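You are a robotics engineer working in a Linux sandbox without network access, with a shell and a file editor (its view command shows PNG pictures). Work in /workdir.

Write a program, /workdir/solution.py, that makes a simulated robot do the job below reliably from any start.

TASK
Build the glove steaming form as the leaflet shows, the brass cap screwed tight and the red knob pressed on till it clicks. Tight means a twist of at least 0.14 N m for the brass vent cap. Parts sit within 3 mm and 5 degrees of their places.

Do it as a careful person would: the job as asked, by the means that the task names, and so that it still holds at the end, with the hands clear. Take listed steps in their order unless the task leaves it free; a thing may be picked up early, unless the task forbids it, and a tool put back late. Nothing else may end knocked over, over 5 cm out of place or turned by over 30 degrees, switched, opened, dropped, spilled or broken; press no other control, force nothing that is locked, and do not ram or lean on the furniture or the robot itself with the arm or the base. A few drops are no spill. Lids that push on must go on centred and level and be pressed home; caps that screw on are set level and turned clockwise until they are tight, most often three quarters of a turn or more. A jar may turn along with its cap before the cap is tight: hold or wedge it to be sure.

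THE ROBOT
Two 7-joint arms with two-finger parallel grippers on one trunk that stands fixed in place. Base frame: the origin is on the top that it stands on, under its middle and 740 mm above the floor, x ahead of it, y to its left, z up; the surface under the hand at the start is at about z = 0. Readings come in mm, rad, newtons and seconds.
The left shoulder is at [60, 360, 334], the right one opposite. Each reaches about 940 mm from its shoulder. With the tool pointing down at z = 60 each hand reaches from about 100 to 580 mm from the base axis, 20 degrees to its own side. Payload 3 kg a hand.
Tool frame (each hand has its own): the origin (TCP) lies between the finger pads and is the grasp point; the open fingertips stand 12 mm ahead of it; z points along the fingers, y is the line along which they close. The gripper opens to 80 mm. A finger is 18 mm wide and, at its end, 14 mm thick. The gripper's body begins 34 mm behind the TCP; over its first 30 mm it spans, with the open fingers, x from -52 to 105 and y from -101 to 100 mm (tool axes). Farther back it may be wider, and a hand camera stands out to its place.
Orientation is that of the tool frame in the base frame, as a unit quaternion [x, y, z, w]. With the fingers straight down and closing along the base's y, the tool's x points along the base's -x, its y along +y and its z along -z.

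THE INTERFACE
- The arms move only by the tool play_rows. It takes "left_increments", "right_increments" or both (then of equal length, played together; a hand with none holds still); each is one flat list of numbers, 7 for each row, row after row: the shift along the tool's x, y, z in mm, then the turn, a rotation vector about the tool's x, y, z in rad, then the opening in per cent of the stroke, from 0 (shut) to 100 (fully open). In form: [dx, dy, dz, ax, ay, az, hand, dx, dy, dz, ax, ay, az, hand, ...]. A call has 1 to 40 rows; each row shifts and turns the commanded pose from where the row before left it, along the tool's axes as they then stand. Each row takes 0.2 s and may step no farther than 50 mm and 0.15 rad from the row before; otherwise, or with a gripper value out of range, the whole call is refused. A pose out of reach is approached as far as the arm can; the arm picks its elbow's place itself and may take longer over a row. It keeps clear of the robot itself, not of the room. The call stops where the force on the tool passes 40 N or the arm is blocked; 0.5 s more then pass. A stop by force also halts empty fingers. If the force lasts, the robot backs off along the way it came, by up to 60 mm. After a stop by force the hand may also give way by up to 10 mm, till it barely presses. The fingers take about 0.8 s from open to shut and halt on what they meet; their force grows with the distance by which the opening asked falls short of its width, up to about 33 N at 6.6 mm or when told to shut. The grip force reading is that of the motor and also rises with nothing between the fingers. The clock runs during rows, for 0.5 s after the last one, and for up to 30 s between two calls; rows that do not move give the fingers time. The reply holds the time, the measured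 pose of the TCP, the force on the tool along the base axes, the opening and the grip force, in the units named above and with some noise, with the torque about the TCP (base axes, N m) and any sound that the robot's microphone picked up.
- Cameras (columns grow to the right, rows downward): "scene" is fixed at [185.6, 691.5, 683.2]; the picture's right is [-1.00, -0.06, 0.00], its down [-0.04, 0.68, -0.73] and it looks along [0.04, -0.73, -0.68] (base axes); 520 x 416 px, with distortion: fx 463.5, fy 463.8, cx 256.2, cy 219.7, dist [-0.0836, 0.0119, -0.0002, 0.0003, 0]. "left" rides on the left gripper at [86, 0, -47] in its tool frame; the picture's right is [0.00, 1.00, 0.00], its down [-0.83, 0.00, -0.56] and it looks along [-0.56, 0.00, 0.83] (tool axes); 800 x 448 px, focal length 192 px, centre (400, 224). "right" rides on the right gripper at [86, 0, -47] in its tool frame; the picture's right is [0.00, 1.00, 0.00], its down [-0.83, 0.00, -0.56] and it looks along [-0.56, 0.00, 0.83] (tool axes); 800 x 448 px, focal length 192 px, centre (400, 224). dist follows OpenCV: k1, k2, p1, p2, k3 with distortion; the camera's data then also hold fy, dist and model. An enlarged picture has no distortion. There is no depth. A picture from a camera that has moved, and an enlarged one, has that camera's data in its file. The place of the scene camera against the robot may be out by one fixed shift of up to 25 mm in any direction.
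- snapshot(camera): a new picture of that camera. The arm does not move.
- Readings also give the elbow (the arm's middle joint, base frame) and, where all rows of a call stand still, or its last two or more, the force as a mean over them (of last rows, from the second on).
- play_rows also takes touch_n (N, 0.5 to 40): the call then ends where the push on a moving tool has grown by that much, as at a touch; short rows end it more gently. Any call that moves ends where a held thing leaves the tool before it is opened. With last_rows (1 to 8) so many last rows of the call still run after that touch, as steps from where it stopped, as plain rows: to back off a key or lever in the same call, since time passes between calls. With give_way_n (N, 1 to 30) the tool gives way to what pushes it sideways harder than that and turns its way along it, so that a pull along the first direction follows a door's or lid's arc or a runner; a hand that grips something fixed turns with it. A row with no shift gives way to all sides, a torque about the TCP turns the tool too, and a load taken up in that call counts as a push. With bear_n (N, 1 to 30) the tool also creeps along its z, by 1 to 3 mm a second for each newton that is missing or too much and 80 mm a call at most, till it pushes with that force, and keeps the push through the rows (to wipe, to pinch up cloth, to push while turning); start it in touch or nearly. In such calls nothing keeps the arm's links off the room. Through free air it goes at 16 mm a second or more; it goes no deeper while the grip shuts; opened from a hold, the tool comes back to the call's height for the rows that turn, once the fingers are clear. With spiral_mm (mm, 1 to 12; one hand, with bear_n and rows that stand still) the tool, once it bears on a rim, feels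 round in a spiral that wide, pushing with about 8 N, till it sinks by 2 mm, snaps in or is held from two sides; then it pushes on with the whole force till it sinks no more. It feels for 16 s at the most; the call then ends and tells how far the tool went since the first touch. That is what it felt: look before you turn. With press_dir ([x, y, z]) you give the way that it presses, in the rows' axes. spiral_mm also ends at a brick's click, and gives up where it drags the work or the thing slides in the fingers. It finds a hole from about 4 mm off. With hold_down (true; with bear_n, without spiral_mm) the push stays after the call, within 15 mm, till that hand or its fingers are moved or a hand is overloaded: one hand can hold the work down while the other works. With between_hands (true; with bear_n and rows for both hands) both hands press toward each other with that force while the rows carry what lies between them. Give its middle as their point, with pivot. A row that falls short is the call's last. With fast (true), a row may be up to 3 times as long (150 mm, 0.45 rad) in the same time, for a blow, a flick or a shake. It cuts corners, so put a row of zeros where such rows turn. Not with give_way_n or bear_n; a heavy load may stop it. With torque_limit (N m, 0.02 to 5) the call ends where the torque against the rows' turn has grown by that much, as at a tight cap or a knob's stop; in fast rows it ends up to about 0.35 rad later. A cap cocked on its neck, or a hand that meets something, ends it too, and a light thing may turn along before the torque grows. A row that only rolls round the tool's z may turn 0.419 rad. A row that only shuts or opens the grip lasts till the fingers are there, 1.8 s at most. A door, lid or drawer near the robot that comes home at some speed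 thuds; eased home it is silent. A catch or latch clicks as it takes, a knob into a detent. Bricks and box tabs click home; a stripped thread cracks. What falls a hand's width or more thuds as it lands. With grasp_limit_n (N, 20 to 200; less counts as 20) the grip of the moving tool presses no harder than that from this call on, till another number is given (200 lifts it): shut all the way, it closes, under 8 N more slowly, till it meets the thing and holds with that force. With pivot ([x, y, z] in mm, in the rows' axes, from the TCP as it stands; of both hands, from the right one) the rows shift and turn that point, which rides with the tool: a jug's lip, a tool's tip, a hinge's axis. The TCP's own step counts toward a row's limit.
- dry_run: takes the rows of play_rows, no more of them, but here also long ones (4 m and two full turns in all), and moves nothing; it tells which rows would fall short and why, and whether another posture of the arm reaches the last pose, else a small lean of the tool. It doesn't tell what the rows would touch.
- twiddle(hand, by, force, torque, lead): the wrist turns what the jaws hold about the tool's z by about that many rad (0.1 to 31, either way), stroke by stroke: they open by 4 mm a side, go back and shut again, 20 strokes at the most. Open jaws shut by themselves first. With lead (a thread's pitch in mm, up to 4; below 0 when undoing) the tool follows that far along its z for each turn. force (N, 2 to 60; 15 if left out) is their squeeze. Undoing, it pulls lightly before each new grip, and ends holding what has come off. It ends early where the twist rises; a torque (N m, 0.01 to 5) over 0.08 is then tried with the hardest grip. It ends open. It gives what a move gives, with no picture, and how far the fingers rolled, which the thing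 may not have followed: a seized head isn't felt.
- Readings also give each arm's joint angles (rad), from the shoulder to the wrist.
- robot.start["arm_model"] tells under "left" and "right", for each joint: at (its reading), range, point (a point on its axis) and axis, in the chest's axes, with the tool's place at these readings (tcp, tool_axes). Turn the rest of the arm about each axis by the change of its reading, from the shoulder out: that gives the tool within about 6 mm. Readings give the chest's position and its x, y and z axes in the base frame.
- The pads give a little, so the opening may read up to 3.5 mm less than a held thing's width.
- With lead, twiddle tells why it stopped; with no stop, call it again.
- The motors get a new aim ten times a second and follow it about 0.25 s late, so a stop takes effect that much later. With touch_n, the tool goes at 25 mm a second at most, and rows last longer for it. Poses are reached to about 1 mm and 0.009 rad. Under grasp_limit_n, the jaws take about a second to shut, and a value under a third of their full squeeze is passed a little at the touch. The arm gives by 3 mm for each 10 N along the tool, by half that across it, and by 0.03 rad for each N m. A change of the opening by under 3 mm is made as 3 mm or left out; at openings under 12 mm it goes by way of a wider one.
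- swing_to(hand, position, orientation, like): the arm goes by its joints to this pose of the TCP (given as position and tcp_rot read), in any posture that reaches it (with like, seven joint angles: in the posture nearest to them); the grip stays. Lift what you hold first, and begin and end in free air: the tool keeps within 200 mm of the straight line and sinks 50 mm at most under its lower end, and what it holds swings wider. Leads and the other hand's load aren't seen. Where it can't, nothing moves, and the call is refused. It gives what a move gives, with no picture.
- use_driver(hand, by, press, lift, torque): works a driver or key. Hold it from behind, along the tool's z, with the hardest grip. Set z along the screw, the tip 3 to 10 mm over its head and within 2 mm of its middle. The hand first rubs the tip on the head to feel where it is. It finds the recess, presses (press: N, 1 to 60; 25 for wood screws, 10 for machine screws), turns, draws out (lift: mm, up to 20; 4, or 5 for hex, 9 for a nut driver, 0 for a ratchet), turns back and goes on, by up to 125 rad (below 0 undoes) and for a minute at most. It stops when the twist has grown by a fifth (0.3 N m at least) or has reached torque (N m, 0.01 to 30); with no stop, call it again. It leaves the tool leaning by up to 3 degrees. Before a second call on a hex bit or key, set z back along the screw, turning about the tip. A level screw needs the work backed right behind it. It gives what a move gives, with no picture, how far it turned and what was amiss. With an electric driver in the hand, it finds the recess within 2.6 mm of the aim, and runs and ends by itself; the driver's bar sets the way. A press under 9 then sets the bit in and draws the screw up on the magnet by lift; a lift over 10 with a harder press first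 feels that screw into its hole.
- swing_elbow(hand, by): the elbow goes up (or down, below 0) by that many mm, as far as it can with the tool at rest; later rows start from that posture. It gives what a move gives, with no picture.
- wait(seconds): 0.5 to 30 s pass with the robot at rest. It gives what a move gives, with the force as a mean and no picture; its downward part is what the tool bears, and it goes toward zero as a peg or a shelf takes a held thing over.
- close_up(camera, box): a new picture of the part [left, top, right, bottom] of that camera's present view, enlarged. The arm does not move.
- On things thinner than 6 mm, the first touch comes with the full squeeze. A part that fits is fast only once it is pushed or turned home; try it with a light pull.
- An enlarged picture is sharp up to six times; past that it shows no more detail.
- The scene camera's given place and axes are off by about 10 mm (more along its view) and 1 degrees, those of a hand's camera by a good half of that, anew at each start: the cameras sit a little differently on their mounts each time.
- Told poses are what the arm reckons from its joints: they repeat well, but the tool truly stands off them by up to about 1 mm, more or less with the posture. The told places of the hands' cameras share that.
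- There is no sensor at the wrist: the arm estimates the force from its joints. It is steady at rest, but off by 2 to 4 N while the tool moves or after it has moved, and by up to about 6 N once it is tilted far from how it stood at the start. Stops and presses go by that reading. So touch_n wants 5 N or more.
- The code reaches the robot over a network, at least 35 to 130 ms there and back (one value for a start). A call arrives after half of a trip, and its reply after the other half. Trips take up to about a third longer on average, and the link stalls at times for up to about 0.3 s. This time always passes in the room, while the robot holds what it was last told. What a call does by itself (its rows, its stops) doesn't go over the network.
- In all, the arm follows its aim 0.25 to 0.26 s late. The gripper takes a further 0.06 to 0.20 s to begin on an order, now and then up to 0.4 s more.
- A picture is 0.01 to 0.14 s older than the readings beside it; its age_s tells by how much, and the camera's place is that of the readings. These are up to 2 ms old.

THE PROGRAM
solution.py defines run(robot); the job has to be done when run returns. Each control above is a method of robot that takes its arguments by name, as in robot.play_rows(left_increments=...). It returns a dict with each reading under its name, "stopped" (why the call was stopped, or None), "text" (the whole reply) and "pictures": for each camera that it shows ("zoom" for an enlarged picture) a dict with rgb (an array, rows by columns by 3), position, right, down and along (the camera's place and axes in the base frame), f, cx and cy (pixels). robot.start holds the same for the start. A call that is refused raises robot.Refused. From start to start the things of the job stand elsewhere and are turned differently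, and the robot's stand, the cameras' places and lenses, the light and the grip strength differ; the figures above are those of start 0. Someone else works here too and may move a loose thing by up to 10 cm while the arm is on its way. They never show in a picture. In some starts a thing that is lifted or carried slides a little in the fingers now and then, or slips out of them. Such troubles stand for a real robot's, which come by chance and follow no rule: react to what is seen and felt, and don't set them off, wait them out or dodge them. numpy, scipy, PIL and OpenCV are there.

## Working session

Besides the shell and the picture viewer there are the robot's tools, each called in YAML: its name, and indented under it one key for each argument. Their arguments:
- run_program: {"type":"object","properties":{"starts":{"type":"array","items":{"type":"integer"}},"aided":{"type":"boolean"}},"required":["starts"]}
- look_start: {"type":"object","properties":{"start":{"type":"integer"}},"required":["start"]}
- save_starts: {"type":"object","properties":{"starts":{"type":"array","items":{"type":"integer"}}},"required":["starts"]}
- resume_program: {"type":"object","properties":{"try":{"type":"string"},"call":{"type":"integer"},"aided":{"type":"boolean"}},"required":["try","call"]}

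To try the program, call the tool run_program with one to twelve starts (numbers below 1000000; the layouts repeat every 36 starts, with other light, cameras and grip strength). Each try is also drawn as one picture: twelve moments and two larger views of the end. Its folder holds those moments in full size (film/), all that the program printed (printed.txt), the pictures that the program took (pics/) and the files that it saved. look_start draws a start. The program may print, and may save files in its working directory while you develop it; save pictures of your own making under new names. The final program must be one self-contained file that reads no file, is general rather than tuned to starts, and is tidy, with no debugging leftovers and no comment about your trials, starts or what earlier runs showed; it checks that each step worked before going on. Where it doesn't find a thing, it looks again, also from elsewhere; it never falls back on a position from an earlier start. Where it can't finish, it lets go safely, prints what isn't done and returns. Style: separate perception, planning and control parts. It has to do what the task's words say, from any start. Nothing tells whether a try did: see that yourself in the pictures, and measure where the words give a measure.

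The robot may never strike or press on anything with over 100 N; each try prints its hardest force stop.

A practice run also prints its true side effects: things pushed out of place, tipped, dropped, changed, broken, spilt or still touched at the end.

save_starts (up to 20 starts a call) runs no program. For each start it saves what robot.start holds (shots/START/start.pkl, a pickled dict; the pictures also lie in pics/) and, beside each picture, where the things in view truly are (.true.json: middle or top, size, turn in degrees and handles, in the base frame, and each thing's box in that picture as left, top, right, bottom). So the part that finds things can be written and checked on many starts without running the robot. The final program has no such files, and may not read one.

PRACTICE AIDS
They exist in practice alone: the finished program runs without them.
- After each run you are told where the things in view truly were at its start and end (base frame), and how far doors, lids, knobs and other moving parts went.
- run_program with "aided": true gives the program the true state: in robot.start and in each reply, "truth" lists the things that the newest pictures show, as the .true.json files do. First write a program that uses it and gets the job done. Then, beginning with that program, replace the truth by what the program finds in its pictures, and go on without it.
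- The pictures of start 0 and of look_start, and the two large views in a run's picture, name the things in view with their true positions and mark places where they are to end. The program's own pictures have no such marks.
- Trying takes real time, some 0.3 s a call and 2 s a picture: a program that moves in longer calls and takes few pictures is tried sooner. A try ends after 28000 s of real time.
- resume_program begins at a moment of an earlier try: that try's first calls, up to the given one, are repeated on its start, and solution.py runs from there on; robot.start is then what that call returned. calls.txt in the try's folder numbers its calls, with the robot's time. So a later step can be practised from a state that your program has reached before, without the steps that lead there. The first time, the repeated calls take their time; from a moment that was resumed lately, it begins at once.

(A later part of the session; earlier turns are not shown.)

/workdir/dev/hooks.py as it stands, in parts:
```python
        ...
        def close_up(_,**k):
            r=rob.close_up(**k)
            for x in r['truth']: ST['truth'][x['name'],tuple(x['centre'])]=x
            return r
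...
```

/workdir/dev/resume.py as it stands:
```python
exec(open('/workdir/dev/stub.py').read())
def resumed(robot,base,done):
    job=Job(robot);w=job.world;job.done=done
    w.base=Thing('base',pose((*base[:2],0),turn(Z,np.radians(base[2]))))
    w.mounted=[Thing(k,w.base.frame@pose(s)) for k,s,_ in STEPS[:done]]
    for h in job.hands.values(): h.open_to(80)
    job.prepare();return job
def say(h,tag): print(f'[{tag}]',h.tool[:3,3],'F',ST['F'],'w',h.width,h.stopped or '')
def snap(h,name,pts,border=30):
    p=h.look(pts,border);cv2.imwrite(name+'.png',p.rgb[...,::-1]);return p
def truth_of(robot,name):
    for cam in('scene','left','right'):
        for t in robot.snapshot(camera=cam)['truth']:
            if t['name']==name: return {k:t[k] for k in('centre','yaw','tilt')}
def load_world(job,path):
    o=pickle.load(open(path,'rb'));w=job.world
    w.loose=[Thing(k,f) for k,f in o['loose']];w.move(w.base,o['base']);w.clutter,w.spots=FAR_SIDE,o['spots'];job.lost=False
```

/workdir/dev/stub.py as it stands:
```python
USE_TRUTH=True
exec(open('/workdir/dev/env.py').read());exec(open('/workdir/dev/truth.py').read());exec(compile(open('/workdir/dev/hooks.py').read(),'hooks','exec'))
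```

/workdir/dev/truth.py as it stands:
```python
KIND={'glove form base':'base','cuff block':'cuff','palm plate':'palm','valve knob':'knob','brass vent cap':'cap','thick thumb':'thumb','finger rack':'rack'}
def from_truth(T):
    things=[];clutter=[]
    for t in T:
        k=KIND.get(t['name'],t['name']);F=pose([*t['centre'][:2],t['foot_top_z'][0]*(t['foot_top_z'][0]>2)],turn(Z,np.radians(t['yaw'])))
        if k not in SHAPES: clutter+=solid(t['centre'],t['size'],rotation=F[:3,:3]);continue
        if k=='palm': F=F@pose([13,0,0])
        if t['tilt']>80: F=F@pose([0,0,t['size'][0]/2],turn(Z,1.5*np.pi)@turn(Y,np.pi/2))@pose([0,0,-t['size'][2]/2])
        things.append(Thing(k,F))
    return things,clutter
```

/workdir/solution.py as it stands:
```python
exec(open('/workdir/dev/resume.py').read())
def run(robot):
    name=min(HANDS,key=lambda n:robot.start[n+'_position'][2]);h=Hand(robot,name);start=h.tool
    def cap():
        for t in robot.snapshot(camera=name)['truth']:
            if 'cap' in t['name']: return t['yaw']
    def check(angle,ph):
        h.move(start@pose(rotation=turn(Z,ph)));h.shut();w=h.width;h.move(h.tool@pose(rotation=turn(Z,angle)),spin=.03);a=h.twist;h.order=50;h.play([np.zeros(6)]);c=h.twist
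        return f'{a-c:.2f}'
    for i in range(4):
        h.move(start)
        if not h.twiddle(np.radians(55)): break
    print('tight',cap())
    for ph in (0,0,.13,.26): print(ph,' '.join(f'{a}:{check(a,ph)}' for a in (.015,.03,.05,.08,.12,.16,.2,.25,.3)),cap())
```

```bash
cd /workdir; cp dev/stub.py solution.py; cat dev/hooks.py; cat dev/log.sh
```

```text
# dev-only logging around the real program
import traceback,functools
DEG=np.array([1,1,1,57.3,57.3,57.3]);ST={'t':0,'n':0,'truth':{}}
_note=Hand._note
def note(s,r):
    ST['t']=r['time'];ST['F']=r[s.name+'_force'];ok=_note(s,r)
    if s.stopped and ('as much as was asked' not in s.stopped or ST.get('loud')) or 'heard' in r['text']: print(f"    t={r['time']:.0f} {s.name[0]} {s.tool[:3,3].round()} F={ST['F']} w={s.width} heard={r.get('heard')!r}",(s.stopped or '')[:90])
    return ok
Hand._note=note
_search=search
def search(shape,frame,axes,picture,steps,spread,others):
    f=_search(shape,frame,axes,picture,steps,spread,others);f.o=dict(shape=(shape.solids,shape.edges),frame=frame,axes=axes,steps=steps,spread=spread,others=others);return f
def logged(fn):
    def g(thing,*a):
        f=fn(thing,*a);who=sys._getframe(1).f_code.co_name
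        if who=='<genexpr>': who='see_loose'
        if who[:4]!='see_': return f
        frame,pic=a[:2] if who=='see_held' else (thing.frame,a[0]);axes=f.o['axes'];ST['n']+=1
        d=difference(axes,f.frame@inverse(frame)@axes)*DEG
        print(f"    #{ST['n']} {who[4:]} {' '.join(f'{v:.1f}' for v in d)} s{f.share:.2f} n{f.count}")
        pickle.dump({**f.o,'frame':frame,'kind':thing.kind,'who':who,'found':f.frame,'share':f.share,'pic':dump(pic)},open(f"s{ST['n']:03d}.pkl",'wb'));return f
    return g
find_on_table,find_in_hand,find_seated=map(logged,(find_on_table,find_in_hand,find_seated))
def dump(p): return dict(png=cv2.imencode('.png',p.rgb.astype(np.uint8))[1],blocked=cv2.imencode('.png',p.blocked.astype(np.uint8))[1],tool=p.tool,frame=p.frame,focal=p.focal,centre=p.centre)
def trace(cls,name,fmt=lambda r,*a:''):
    f=getattr(cls,name)
    @functools.wraps(f)
    def g(*a,**k):
        t=time.process_time();t0=ST['t'];r=f(*a,**k);print(f"t={t0:.0f}..{ST['t']:.0f} cpu {time.process_time()-t:.1f} {name}",fmt(r,*a));return r
    setattr(cls,name,g)
tilt=lambda g:f'{np.degrees(np.arctan2(np.hypot(*g.tool[2,:2])*np.sign(g.tool[2,0]),-g.tool[2,2])):.0f}'+'*'*(g.start is not g.tool)
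trace(Planner,'plan',lambda r,*a:f'== {r.thing.kind} {r.thing.rest.replace("upright","")} {r.hand} tilt {tilt(r.grip)} cost {r.cost:.1f} final {r.goal.final}' if r.hand else 'none')
trace(Job,'grasp',lambda r,j,*a:f'{r} w={j.active.width}');trace(Job,'lower',lambda r,*a:f'proud {r:.1f}');trace(Job,'screw');trace(Job,'press',lambda r,j,*a:f'{r:.1f} {j.clicked}');trace(Job,'survey');trace(Job,'set_aside');trace(Job,'slide')
trace(Job,'see_seated',lambda r,j,p,s:f'{p.kind} {r:.1f}')
trace(Hand,'calibrate',lambda r,h:f'{r} {difference(MOUNT,h.mount)*DEG}')
_slide=Job.slide
def slide(j,*a):
    ST['loud']=1
    try: _slide(j,*a)
    finally: ST['loud']=0
Job.slide=slide
_swing=Hand.swing
def swing(s,j,halvings=2):
    rob=s.robot
    if halvings<2: return _swing(s,j,halvings)
    class R:
        Refused=rob.Refused
        def __getattr__(_,k): return getattr(rob,k)
        def swing_to(_,**k):
            try: return rob.swing_to(**k)
            except rob.Refused as e: print('  REF',s.name[0],s.joints,np.array(k['like']),np.array(k['position']).round(),str(e)[:200]);raise
    s.robot=R();q0=s.joints
    try: ok=_swing(s,j,halvings)
    except Trouble: print('  HIT',s.name[0],'from',q0.round(3).tolist(),'to',j.round(3).tolist(),'at',s.joints.round(3).tolist(),'w',s.width,s.part and s.part.kind);raise
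    finally: s.robot=rob
    if np.abs(s.joints-j).max()>.25: print('  OFF',s.name[0],j,s.joints)
    return ok
Hand.swing=swing
_shun=Hand.shun
def shun(s,T): print('    SHUN',sys._getframe(1).f_code.co_name,s.name[0],s.joints,'tool',s.tool[:3,3],'to',T[:3,3],(difference(s.tool,T)*DEG).round(1));_shun(s,T)
Hand.shun=shun
_can=Hand.check_reach
def check_reach(s,*T):
    try: _can(s,*T)
    except Trouble: print('    noreach',T[-1][:3,3],T[-1][:3,0],s.joints,s.robot.dry_run(**s._flat(s._steps(T,20.)))['text'][:200]);raise
Hand.check_reach=check_reach
_open=Hand.open_to
def open_to(s,w,**o):
    a=s.twist;_open(s,w,**o)
    if w==40: print(f'tw{a-s.twist:.2f}',end=' ')
Hand.open_to=open_to
_shot=Hand._shot
def shot(s,l,t,z):
    if not ST.get('aided'): return _shot(s,l,t,z)
    class R:
        def close_up(_,**k):
            r=rob.close_up(**k)
            for x in r['truth']: ST['truth'][x['name'],tuple(x['centre'])]=x
            return r
    rob=s.robot;s.robot=R()
    try: return _shot(s,l,t,z)
    finally: s.robot=rob
Hand._shot=shot
_survey=Job.survey
def survey(j): ST['truth']={};_survey(j)
Job.survey=survey
_update=World.update
def update(w,views,wanted):
    pictures=[p for v in views for p in v[1:]]
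    ST['sv']=ST.get('sv',0)+1;T=list(ST['truth'].values())
    pickle.dump(dict(pics=[(dump(p),None) for p in pictures],truth=T,close=[(dump(v[0]),len(v)-1) for v in views],wanted=wanted,base=w.base and w.base.frame,mounted=[(t.kind,t.frame) for t in w.mounted]),open(f"survey{ST['sv']}.pkl",'wb'))
    m=_update(w,views,wanted);left=list(wanted);tr=from_truth(T)[0];err=[]
    for t in w.loose+([w.base] if w.base else []):
        if t.kind in left: left.remove(t.kind)
        e=min([np.linalg.norm(x.middle-t.middle) for x in tr if x.kind==t.kind],default=0)
        if e>4+6*(t.kind=='leaflet'): err.append(f'{t.kind} e{e:.0f}')
    pickle.dump(dict(loose=[(t.kind,t.frame) for t in w.loose],base=w.base and w.base.frame,clutter=w.clutter,spots=w.spots,mounted=len(w.mounted)),open(f"world{ST['sv']}.pkl",'wb'))
    if left+m+err: print('  SURVEY missing',left+m,err)
    return m
World.update=update
_run=run
def run(robot):
    ST['aided']='truth' in robot.start;keep=sys.stdout;sys.stdout=open('log.txt','w',buffering=1)
    try: _run(robot)
    except Exception: print(traceback.format_exc()[-1500:]);print('EXC',file=keep)
    finally: sys.stdout=keep
    L=open('log.txt').read().split('\n');print(' / '.join(l[l.find('Trying')+14:][:60] if 'Trying' in l else l[:150] for l in L if 'Trying' in l or l.startswith(('Stopped','The '))))
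#!/bin/bash
# short view of a run's log: only poor or large fits, and the steps
python - "$@" <<'PY'
import sys,re
for d in sys.argv[1:]:
    out=[]
    for l in open(f'/workdir/runs/{d}/log.txt'):
        l=l.rstrip();m=re.search(r'#(\d+) (\w*) (.*) s([\d.]+) n(\d+)',l)
        if m:
            v=[abs(float(x)) for x in m[3].split()]
            if float(m[4])<.62 or max(v)>2.2: out.append(l.strip())
            elif l.startswith('tw'): out.append(l.split('#')[0].strip())
        elif re.search(r'  REF |  OFF |calibrate True|grasp True|see_seated \w.* -?[01]\.|lower proud -?0\.',l): continue
        else: out.append(re.sub(r't=(\d+)\.\.(\d+) cpu [\d.]+ ',r'@\2 ',l.strip()).replace('final True','').replace('plan == ','\n  ').replace(' finger',''))
    print('##',d,' | '.join(out)[:7000])
PY
```

run_program:
  starts: [192,195,179,194]
  aided: true

```text
start 192: the program ran to its end; ended at 803 s after 560 calls; force stops 0; side effects: none; picture: runs/057_start192/film.png
truly, at the start (base frame, mm): glove form base middle [218.0, 88.0, 49.0], turned 128.0 degrees; cuff block middle [420.0, -44.0, 23.0], turned -160.0 degrees; palm plate middle [417.0, 274.0, 41.0], turned 112.0 degrees; medium finger middle [417.0, -322.0, 46.0], turned -97.0 degrees; long finger middle [439.0, -144.0, 53.0], turned -97.0 degrees; medium finger middle [428.0, -233.0, 46.0], turned -97.0 degrees; thick thumb middle [405.0, -422.0, 11.0], turned 135.0 degrees; valve knob middle [339.0, -343.0, 9.0], turned -95.0 degrees; brass vent cap middle [270.0, -210.0, 8.0], turned 28.0 degrees; leaflet middle [579.0, 358.0, 133.0], turned -96.0 degrees; banded glove pair middle [590.0, -329.0, 30.0], turned -86.0 degrees; banded glove pair middle [591.0, -331.0,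 10.0], turned -84.0 degrees; finger rack middle [428.0, -233.0, 11.0], turned -97.0 degrees; banded glove pair middle [582.0, -486.0, 30.0], turned -91.0 degrees; banded glove pair middle [577.0, -479.0, 10.0], turned -97.0 degrees
truly, at the end (base frame, mm): glove form base middle [218.0, 88.0, 49.0], turned 128.0 degrees; cuff block middle [179.0, 57.0, 47.0], turned 128.0 degrees; palm plate middle [186.0, 47.0, 110.0], turned 128.0 degrees; medium finger middle [198.0, 33.0, 175.0], turned 158.0 degrees; long finger middle [185.0, 49.0, 182.0], turned -127.0 degrees; medium finger middle [173.0, 65.0, 175.0], turned 95.0 degrees; short finger middle [160.0, 81.0, 166.0], turned 10.0 degrees; thick thumb middle [212.0, 15.0, 128.0], turned -142.0 degrees; valve knob middle [291.0, 59.0, 41.0], turned -117.0 degrees; brass vent cap middle [208.0, 166.0, 38.0], turned 164.0 degrees
the right arm was stopped: stopped (right hand): the held th / the knob does not sit in the fingers as it did. / the right arm was stopped: stopped (right hand): the held th / no thumb was found. / the right hand was stopped: stopped in row 5 (right hand): t / The form is built.

start 195: the program ran to its end; ended at 981 s after 591 calls; force stops 0; side effects: none; picture: runs/057_start195/film.png
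truly, at the start (base frame, mm): glove form base middle [261.0, -157.0, 49.0], turned 16.0 degrees; cuff block middle [161.0, 10.0, 23.0], turned -89.0 degrees; palm plate middle [346.0, 110.0, 41.0], turned -99.0 degrees; medium finger middle [338.0, -476.0, 46.0], turned -62.0 degrees; long finger middle [254.0, -317.0, 53.0], turned -62.0 degrees; medium finger middle [296.0, -396.0, 46.0], turned -62.0 degrees; short finger middle [248.0, -615.0, 31.0], turned -39.0 degrees; thick thumb middle [453.0, -262.0, 11.0], turned -87.0 degrees; valve knob middle [152.0, -582.0, 9.0], turned 28.0 degrees; brass vent cap middle [176.0, -365.0, 8.0], turned 137.0 degrees; leaflet middle [577.0, 158.0, 133.0], turned -91.0 degrees
truly, at the end (base frame, mm): glove form base middle [261.0, -157.0, 49.0], turned 16.0 degrees; cuff block middle [247.0, -109.0, 47.0], turned 16.0 degrees; palm plate middle [236.0, -112.0, 110.0], turned 16.0 degrees; medium finger middle [257.0, -106.0, 175.0], turned -64.0 degrees; long finger middle [238.0, -111.0, 182.0], turned -92.0 degrees; medium finger middle [218.0, -117.0, 175.0], turned 47.0 degrees; short finger middle [276.0, -100.0, 166.0], turned 67.0 degrees; thick thumb middle [196.0, -123.0, 128.0], turned -120.0 degrees; valve knob middle [206.0, -214.0, 41.0], turned 119.0 degrees; brass vent cap middle [337.0, -177.0, 38.0], turned 36.0 degrees
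the left arm does not get to where it is wanted. / the right arm does not get to where it is wanted. / The form is built.

start 179: the program ran to its end; ended at 651 s after 440 calls; force stops 0; side effects: none; picture: runs/057_start179/film.png
truly, at the start (base frame, mm): glove form base middle [318.0, 49.0, 49.0], turned -4.0 degrees; cuff block middle [222.0, 240.0, 23.0], turned -146.0 degrees; palm plate middle [402.0, 228.0, 41.0], turned -50.0 degrees; medium finger middle [357.0, -262.0, 46.0], turned -69.0 degrees; long finger middle [292.0, -93.0, 53.0], turned -69.0 degrees; medium finger middle [324.0, -178.0, 46.0], turned -69.0 degrees; short finger middle [106.0, 103.0, 31.0], turned -177.0 degrees; thick thumb middle [393.0, -219.0, 11.0], turned 41.0 degrees; brass vent cap middle [208.0, -259.0, 8.0], turned -121.0 degrees; leaflet middle [590.0, 396.0, 133.0], turned -92.0 degrees; banded glove pair middle [590.0, -279.0, 30.0], turned -86.0 degrees; banded glove pair middle [591.0, -281.0, 10.0], turned -84.0 degrees; banded glove pair middle [582.0, -436.0, 30.0], turned -91.0 degrees; banded glove pair middle [577.0, -429.0, 10.0], turned -97.0 degrees; finger rack middle [324.0, -178.0, 11.0], turned -69.0 degrees
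truly, at the end (base frame, mm): glove form base middle [318.0, 49.0, 49.0], turned -4.0 degrees; cuff block middle [322.0, 99.0, 47.0], turned -4.0 degrees; palm plate middle [310.0, 100.0, 110.0], turned -4.0 degrees; medium finger middle [292.0, 102.0, 175.0], turned -66.0 degrees; long finger middle [312.0, 100.0, 182.0], turned -19.0 degrees; medium finger middle [332.0, 98.0, 175.0], turned 102.0 degrees; short finger middle [352.0, 97.0, 166.0], turned 135.0 degrees; thick thumb middle [269.0, 103.0, 128.0], turned 6.0 degrees; valve knob middle [248.0, 14.0, 41.0], turned 25.0 degrees; brass vent cap middle [383.0, 5.0, 38.0], turned 145.0 degrees
The form is built.

start 194: the program ran to its end; ended at 678 s after 440 calls; force stops 0; side effects: none; picture: runs/057_start194/film.png
truly, at the start (base frame, mm): glove form base middle [348.0, -56.0, 49.0], turned -170.0 degrees; cuff block middle [201.0, 211.0, 23.0], turned 59.0 degrees; palm plate middle [361.0, 264.0, 41.0], turned 84.0 degrees; medium finger middle [316.0, -406.0, 46.0], turned -93.0 degrees; long finger middle [325.0, -227.0, 53.0], turned -93.0 degrees; medium finger middle [321.0, -316.0, 46.0], turned -93.0 degrees; short finger middle [535.0, -200.0, 31.0], turned 50.0 degrees; thick thumb middle [207.0, -383.0, 11.0], turned -30.0 degrees; valve knob middle [418.0, -367.0, 9.0], turned 152.0 degrees; leaflet middle [563.0, 275.0, 133.0], turned -81.0 degrees; banded glove pair middle [582.0, -535.0, 30.0], turned -91.0 degrees; banded glove pair middle [590.0, -379.0, 30.0], turned -86.0 degrees; banded glove pair middle [577.0, -528.0, 10.0], turned -97.0 degrees; banded glove pair middle [591.0, -380.0, 10.0], turned -84.0 degrees; finger rack middle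 [321.0, -316.0, 11.0], turned -93.0 degrees
truly, at the end (base frame, mm): glove form base middle [348.0, -55.0, 49.0], turned -170.0 degrees; cuff block middle [357.0, -104.0, 47.0], turned -170.0 degrees; palm plate middle [369.0, -103.0, 110.0], turned -170.0 degrees; medium finger middle [386.0, -100.0, 175.0], turned 131.0 degrees; long finger middle [366.0, -103.0, 182.0], turned -65.0 degrees; medium finger middle [347.0, -107.0, 175.0], turned -111.0 degrees; short finger middle [327.0, -110.0, 166.0], turned 75.0 degrees; thick thumb middle [410.0, -96.0, 128.0], turned -53.0 degrees; valve knob middle [408.0, -4.0, 41.0], turned -62.0 degrees; brass vent cap middle [274.0, -28.0, 38.0], turned 127.0 degrees
The form is built.
```

```bash
cd /workdir; bash dev/log.sh 057_start192 057_start195 057_start179 057_start194 | cut -c1-420
```

```text
## 057_start192 @23 survey | @23 
  cap  right tilt 0 cost 3.7  | t=61 r [346. -74.  73.] F=[0.9, 0.6, -0.3] w=0.0 heard=None stopped (right hand): the held thing left the tool; the commanded pose is now the measured | HIT r from [-0.155, 0.318, 0.99, 2.707, 2.325, -0.361, -0.241] to [0.401, 0.375, 0.656, 2.464, 1.026, 0.085, -0.227] at [0.185, 0.328, 0.761, 2.581, 1.71, -0.113, -0.262] w 0.0 cap | Trying again: the right arm was stopped: stopped (ri
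  cap lying right tilt -45 cost 4.2  | @128 lower proud 4.9 | tw-0.02 | #10 seated 0.3 0.5 4.7 0.1 0.6 -0.0 s0.94 n47 | @132 see_seated cap 4.7 | tw0.00     t=290 r [207. 167.  46.] F=[-0.4, -0.3, 0.3] w=42.2 heard=None the twist at the wrist rose to the torque asked for | tw0.33 @297 screw | @298 
  knob  left tilt 0 cost 2.7  | #18 held -1.6 -0.1 1.4 0.1 -2.8 0.0 s0.88 n21 | Trying again: the knob does not sit in thes as it did. | @350 lower proud 8.6 | t=354 l [291.  59.  48.] F=[0.2, 1.1, 1.4] w=30.8 heard='snap' stopped in row 8 (left hand): it sank and bears again, or is held from two sides; the comm | @366 press 0.3 True | @366 
  cuff  left tilt 45 cost 4.2  | @412 
  palm  right tilt 0 cost 1.3  | t=440 r [371. 270. 174.] F=[-0.4, 2.2, 1.2] w=0.0 heard=None stopped (right hand): the held thing left the tool; the commanded pose is now the measured | HIT r from [0.977, 0.81, 0.122, 1.386, -0.11, 0.953, -0.827] to [0.47, -0.186, 0.839, 2.596, 0.22, 0.683, -1.103] at [0.99, 0.639, 0.152, 1.571, -0.12, 0.929, -0.808] w 0.0 palm | Trying again: the right arm was stopped: stopped (rig
  palm  right tilt 0 cost 2.6  | Trying again: no thumb was found. | @532 survey | @532 
  thumb lying right tilt 125 cost 6.1 final False | @573 grasp False w=79.9 | @573 
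  thumb lying right tilt 90 cost 7.3  | @612 
  short  right tilt 52 cost 2.1  | @650 
  medium  right tilt 0 cost 1.2  | t=669 r [ 428. -233.  116.] F=[2.4, 0.6, -1.6] w=0.0 heard=None stopped in row 5 (right hand): the held thing left the tool; the commanded pose is now the | Trying again: the right hand was stopped: stopped in row 5 (right hand): the held thing left the tool; the commanded pose is now the measured one. | @685 survey | @685 
  medium  left tilt -30 cost 1.9  | @726 
  medium  left tilt 15 cost 1.5  | #67 form 0.4 -0.2 0.1 0.0 -0.0 0.3 s0.58 n175 | #69 form 0.1 -0.0 -0.1 0.0 0.0 0.2 s0.57 n156 | @763 
  long  left tilt 45 cost 2.2  | The form is built.
## 057_start195 @24 survey | @24 
  rack  right tilt 45 cost 17.9 final False | @72 slide | @89 survey | @89 
  long  left tilt -52 cost 4.5 final False | @152 set_aside | @152 
  cap  left tilt 55* cost 9.6  | SHUN check_reach l [0.65 1.19 0.82 1.42 0.27 0.73 1.31] tool [ 199.9 -378.5   82.9] to [ 188.34 -382.37   19.7 ] [-43.1   4.4  47.6   0.2   2.   -2.8] | noreach [ 188.34 -382.37   19.7 ] [-0.5  -0.29  0.82] [0.65 1.19 0.82 1.42 0.27 0.73 1.31] left hand would fall short: row 1 (row 1: the arm would meet the robot's body; short by 13.0 mm and 0.052 rad; another posture of the arm reach
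  cap  right tilt 55* cost 11.7  | #7 loose -0.1 -0.2 -0.0 -0.0 -0.0 0.0 s0.60 n26 | SHUN check_reach r [ 0.35  0.07 -0.2   2.93 -0.28  1.07 -0.07] tool [ 199.8 -382.1   83.3] to [ 188.27 -382.57   19.66] [-44.9   4.4  46.3   3.    1.5  -1.7] | noreach [ 188.27 -382.57   19.66] [-0.5  -0.29  0.82] [ 0.35  0.07 -0.2   2.93 -0.28  1.07 -0.07] right hand would fall short: row 1 (row 1: the arm would meet the robot's bod
  medium  right tilt -52 cost 5.0 final False | @284 set_aside | @284 
  cap  left tilt 55* cost 13.3 final False | tw0.01 @371 set_aside | @371 
  cap  left tilt 0 cost 1.2  | @399 lower proud 4.2 | tw0.08 | #22 seated 0.1 0.2 4.2 0.0 -0.1 -0.0 s0.78 n38 | @402 see_seated cap 4.2 | tw0.01     t=564 l [ 338. -177.   45.] F=[-1.1, 2.1, 0.2] w=42.3 heard=None the twist at the wrist rose to the torque asked for | tw0.23 @570 screw | @572 
  knob  right tilt 53 cost 6.9  | t=630 r [ 206. -214.   62.] F=[1.5, 0.0, 0.7] w=0.0 heard='snap' stopped in row 10 (right hand): the force on the tool changed by as much as was asked; the | @631 press 0.4 True | @631 
  cuff  right tilt 45 cost 4.9  | @676 
  palm  left tilt 0 cost 2.3  | @724 
  thumb lying left tilt 75 cost 3.8 final False | @773 lower proud 1.1 | @775 set_aside | @775 
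  thumb  left tilt 15 cost 2.0  | @815 
  short  right tilt 30 cost 2.3  | @856 
  medium  right tilt 45 cost 1.8  | @891 
  medium lying right tilt 60 cost 2.6  | #72 loose -0.4 -2.7 0.1 0.0 0.0 -0.2 s0.85 n51 | @896 grasp False w=80.1 | @896 
  medium lying right tilt 60 cost 2.6  | @931 
  long lying right tilt 60 cost 3.6  | @970 lower proud 3.9 | The form is built.
## 057_start179 @25 survey | @25 
  cap  left tilt -15 cost 3.1  | @79 lower proud 5.0 | tw-0.05 | #7 seated 0.5 0.1 4.5 -0.3 0.2 0.0 s0.84 n37 | @82 see_seated cap 4.5 | tw0.01     t=241 l [383.   4.  45.] F=[-0.4, -0.1, -0.9] w=42.2 heard=None the twist at the wrist rose to the torque asked for | tw0.22 tw0.25 @252 screw | @253 
  knob  left tilt 0 cost 1.3  | @284 lower proud 1.5 | t=300 l [248.  14.  63.] F=[0.2, 1.3, -0.6] w=0.0 heard='snap' stopped in row 18 (left hand): the force on the tool changed by as much as was asked; the | @301 press 0.7 True | @301 
  cuff  right tilt 45 cost 5.5  | @354 lower proud 46.2 | @364 
  palm  right tilt 0 cost 0.2  | @399 
  thumb lying right tilt -60* cost 7.0 final False | #32 held 2.9 0.4 -0.0 -0.0 -0.1 -0.2 s0.92 n47 | @447 set_aside | @447 
  thumb lying right tilt 60 cost 3.0  | #35 loose 0.7 -2.8 0.0 -0.0 0.0 -0.1 s0.92 n55 | @453 grasp False w=79.5 | @453 
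  thumb lying right tilt 60 cost 3.0  | @488 
  short  right tilt 0 cost 0.5  | @522 
  medium  left tilt 0 cost 1.8  | @568 
  medium  left tilt 15 cost 1.6  | @606 
  long  left tilt 45 cost 2.1  | The form is built.
## 057_start194 @23 survey | @23 
  cap  left tilt -15 cost 3.4  | @76 lower proud 4.2 | tw0.11 | #8 seated 0.3 -0.3 4.4 -0.4 -0.0 -0.0 s0.86 n38 | @80 see_seated cap 4.4 | tw0.00     t=246 l [274. -28.  45.] F=[-1.1, -0.1, 1.4] w=42.5 heard=None the twist at the wrist rose to the torque asked for | tw0.24 @252 screw | @253 
  knob  left tilt 15 cost 1.9  | t=305 l [408.  -4.  62.] F=[-0.4, -0.5, 1.4] w=0.0 heard='snap' stopped in row 21 (left hand): the force on the tool changed by as much as was asked; the | @306 press 0.6 True | @306 
  cuff  right tilt 45 cost 5.4  | @359 lower proud 1.4 | @363 
  palm  right tilt 0 cost 1.1  | @399 
  thumb lying right tilt -110* cost 17.7 final False | @475 set_aside | @475 
  thumb lying right tilt -52 cost 2.3  | @510 
  short  left tilt 0 cost 0.8  | @561 
  medium  left tilt 0 cost 0.9  | @598 
  medium  left tilt 30 cost 1.9  | @636 
  long  left tilt 45 cost 1.9  | The form is built.
```

```bash
cd /workdir; cat > dev/p_state.py <<'EOF'
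import numpy as np
from PIL import Image
def run(robot):
    s=robot.start
    print(s['text'][:700])
    for h in ('left','right'):
        if s[h+'_position'][2]<120:
            r=robot.close_up(camera=h,box=[300,230,500,342])
            Image.fromarray(r['pictures']['zoom']['rgb'].astype(np.uint8)).save('z.png')
            print([ (t['name'],t['centre']) for t in r.get('truth',[]) if 'cap' in t['name'] or 'base' in t['name']])
EOF
cp dev/p_state.py solution.py
```

```text
(no output)
```

resume_program:
  try: "051_start192"
  call: 92
  aided: true

```text
start 192: the program ran to its end; ended at 125 s after 1 calls; force stops 0; side effects: gf vent is still touched; picture: runs/058_start192/film.png
truly, at the start (base frame, mm): glove form base middle [218.0, 88.0, 49.0], turned 128.0 degrees; cuff block middle [420.0, -44.0, 23.0], turned -160.0 degrees; palm plate middle [417.0, 274.0, 41.0], turned 112.0 degrees; medium finger middle [417.0, -322.0, 46.0], turned -97.0 degrees; long finger middle [439.0, -144.0, 53.0], turned -97.0 degrees; medium finger middle [428.0, -233.0, 46.0], turned -97.0 degrees; thick thumb middle [405.0, -422.0, 11.0], turned 135.0 degrees; valve knob middle [339.0, -343.0, 9.0], turned -95.0 degrees; brass vent cap middle [270.0, -210.0, 8.0], turned 28.0 degrees; leaflet middle [579.0, 358.0, 133.0], turned -96.0 degrees; banded glove pair middle [590.0, -329.0, 30.0], turned -86.0 degrees; banded glove pair middle [591.0, -331.0, 10.0], turned -84.0 degrees; finger rack middle [428.0, -233.0, 11.0], turned -97.0 degrees; banded glove pair middle [582.0, -486.0, 30.0], turned -91.0 degrees; banded glove pair middle [577.0, -479.0, 10.0], turned -97.0 degrees
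truly, at the end (base frame, mm): glove form base middle [218.0, 88.0, 49.0], turned 128.0 degrees; cuff block middle [420.0, -44.0, 23.0], turned -160.0 degrees; palm plate middle [417.0, 274.0, 41.0], turned 112.0 degrees; medium finger middle [417.0, -322.0, 46.0], turned -97.0 degrees; long finger middle [439.0, -144.0, 53.0], turned -97.0 degrees; medium finger middle [428.0, -233.0, 46.0], turned -97.0 degrees; thick thumb middle [405.0, -422.0, 11.0], turned 135.0 degrees; valve knob middle [339.0, -343.0, 9.0], turned -95.0 degrees; brass vent cap middle [206.0, 167.0, 49.0], turned 26.0 degrees; leaflet middle [579.0, 358.0, 133.0], turned -96.0 degrees
time: 124.7
left_position: [208.4, 166.0, 57.1]
left_tcp_rot: [0.181, 0.905, 0.077, -0.377]
left_force: [-0.5, 1.8, -0.1]
left_torque: [-0.15, -0.08, 0.18]
left_grip_width: 27.3
left_grip_force: 36.9
left_joint angles: [-0.82, 1.147, 1.216, 2.623, -0.86, 1.339, 1.038]
left_elbow: [321.1, 526.2, 437.9]
right_position: [199.8, -700.3, 420.5]
right_tcp_rot: [0.523, 0.852, 0.0, 0.001]
right_force: [0.2, 0.0, -0.6]
right_torque: [0.07, 0.11, 0.07]
right_grip_width: 40.0
right_grip_force: 0.0
right_joint angles: [-1.173, -0.609, -0.009, 2.424, -0.002, 1.325, -0.077]
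right_elbow: [15.1, -256.1, 640.2]
left joints allow a turn about the tool's z of: [4.887, -1.745]
chest position: [0.1, -0.2, 334.2]
[('glove form base', [218.0, 88.0, 49.0]), ('brass vent cap', [206.0, 167.0, 49.0])]
```

resume_program:
  try: "051_start192"
  call: 93
  aided: true

```text
start 192: the program ran to its end; ended at 126 s after 1 calls; force stops 0; side effects: gf vent is still touched; picture: runs/059_start192/film.png
truly, at the start (base frame, mm): glove form base middle [218.0, 88.0, 49.0], turned 128.0 degrees; cuff block middle [420.0, -44.0, 23.0], turned -160.0 degrees; palm plate middle [417.0, 274.0, 41.0], turned 112.0 degrees; medium finger middle [417.0, -322.0, 46.0], turned -97.0 degrees; long finger middle [439.0, -144.0, 53.0], turned -97.0 degrees; medium finger middle [428.0, -233.0, 46.0], turned -97.0 degrees; thick thumb middle [405.0, -422.0, 11.0], turned 135.0 degrees; valve knob middle [339.0, -343.0, 9.0], turned -95.0 degrees; brass vent cap middle [270.0, -210.0, 8.0], turned 28.0 degrees; leaflet middle [579.0, 358.0, 133.0], turned -96.0 degrees; banded glove pair middle [590.0, -329.0, 30.0], turned -86.0 degrees; banded glove pair middle [591.0, -331.0, 10.0], turned -84.0 degrees; finger rack middle [428.0, -233.0, 11.0], turned -97.0 degrees; banded glove pair middle [582.0, -486.0, 30.0], turned -91.0 degrees; banded glove pair middle [577.0, -479.0, 10.0], turned -97.0 degrees
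truly, at the end (base frame, mm): glove form base middle [218.0, 88.0, 49.0], turned 128.0 degrees; palm plate middle [417.0, 274.0, 41.0], turned 112.0 degrees; medium finger middle [417.0, -322.0, 46.0], turned -97.0 degrees; thick thumb middle [405.0, -422.0, 11.0], turned 135.0 degrees; valve knob middle [339.0, -343.0, 9.0], turned -95.0 degrees; brass vent cap middle [206.0, 167.0, 47.0], turned 26.0 degrees; leaflet middle [579.0, 358.0, 133.0], turned -96.0 degrees
time: 125.8
left_position: [208.3, 166.2, 55.0]
left_tcp_rot: [0.181, 0.905, 0.077, -0.377]
left_force: [1.0, 1.2, 2.6]
left_torque: [-0.15, -0.08, 0.19]
left_grip_width: 27.3
left_grip_force: 36.9
left_joint angles: [-0.817, 1.145, 1.21, 2.623, -0.864, 1.333, 1.037]
left_elbow: [322.1, 526.2, 437.9]
right_position: [199.8, -700.3, 420.5]
right_tcp_rot: [0.523, 0.852, 0.0, 0.001]
right_force: [0.1, -0.2, -0.6]
right_torque: [0.1, 0.09, 0.07]
right_grip_width: 40.0
right_grip_force: 0.0
right_joint angles: [-1.173, -0.609, -0.009, 2.424, -0.002, 1.325, -0.077]
right_elbow: [15.1, -256.1, 640.2]
left joints allow a turn about the tool's z of: [4.887, -1.745]
chest position: [0.1, -0.2, 334.2]

[('glove form base', [218.0, 88.0, 49.0]), ('brass vent cap', [206.0, 167.0, 47.0])]
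```

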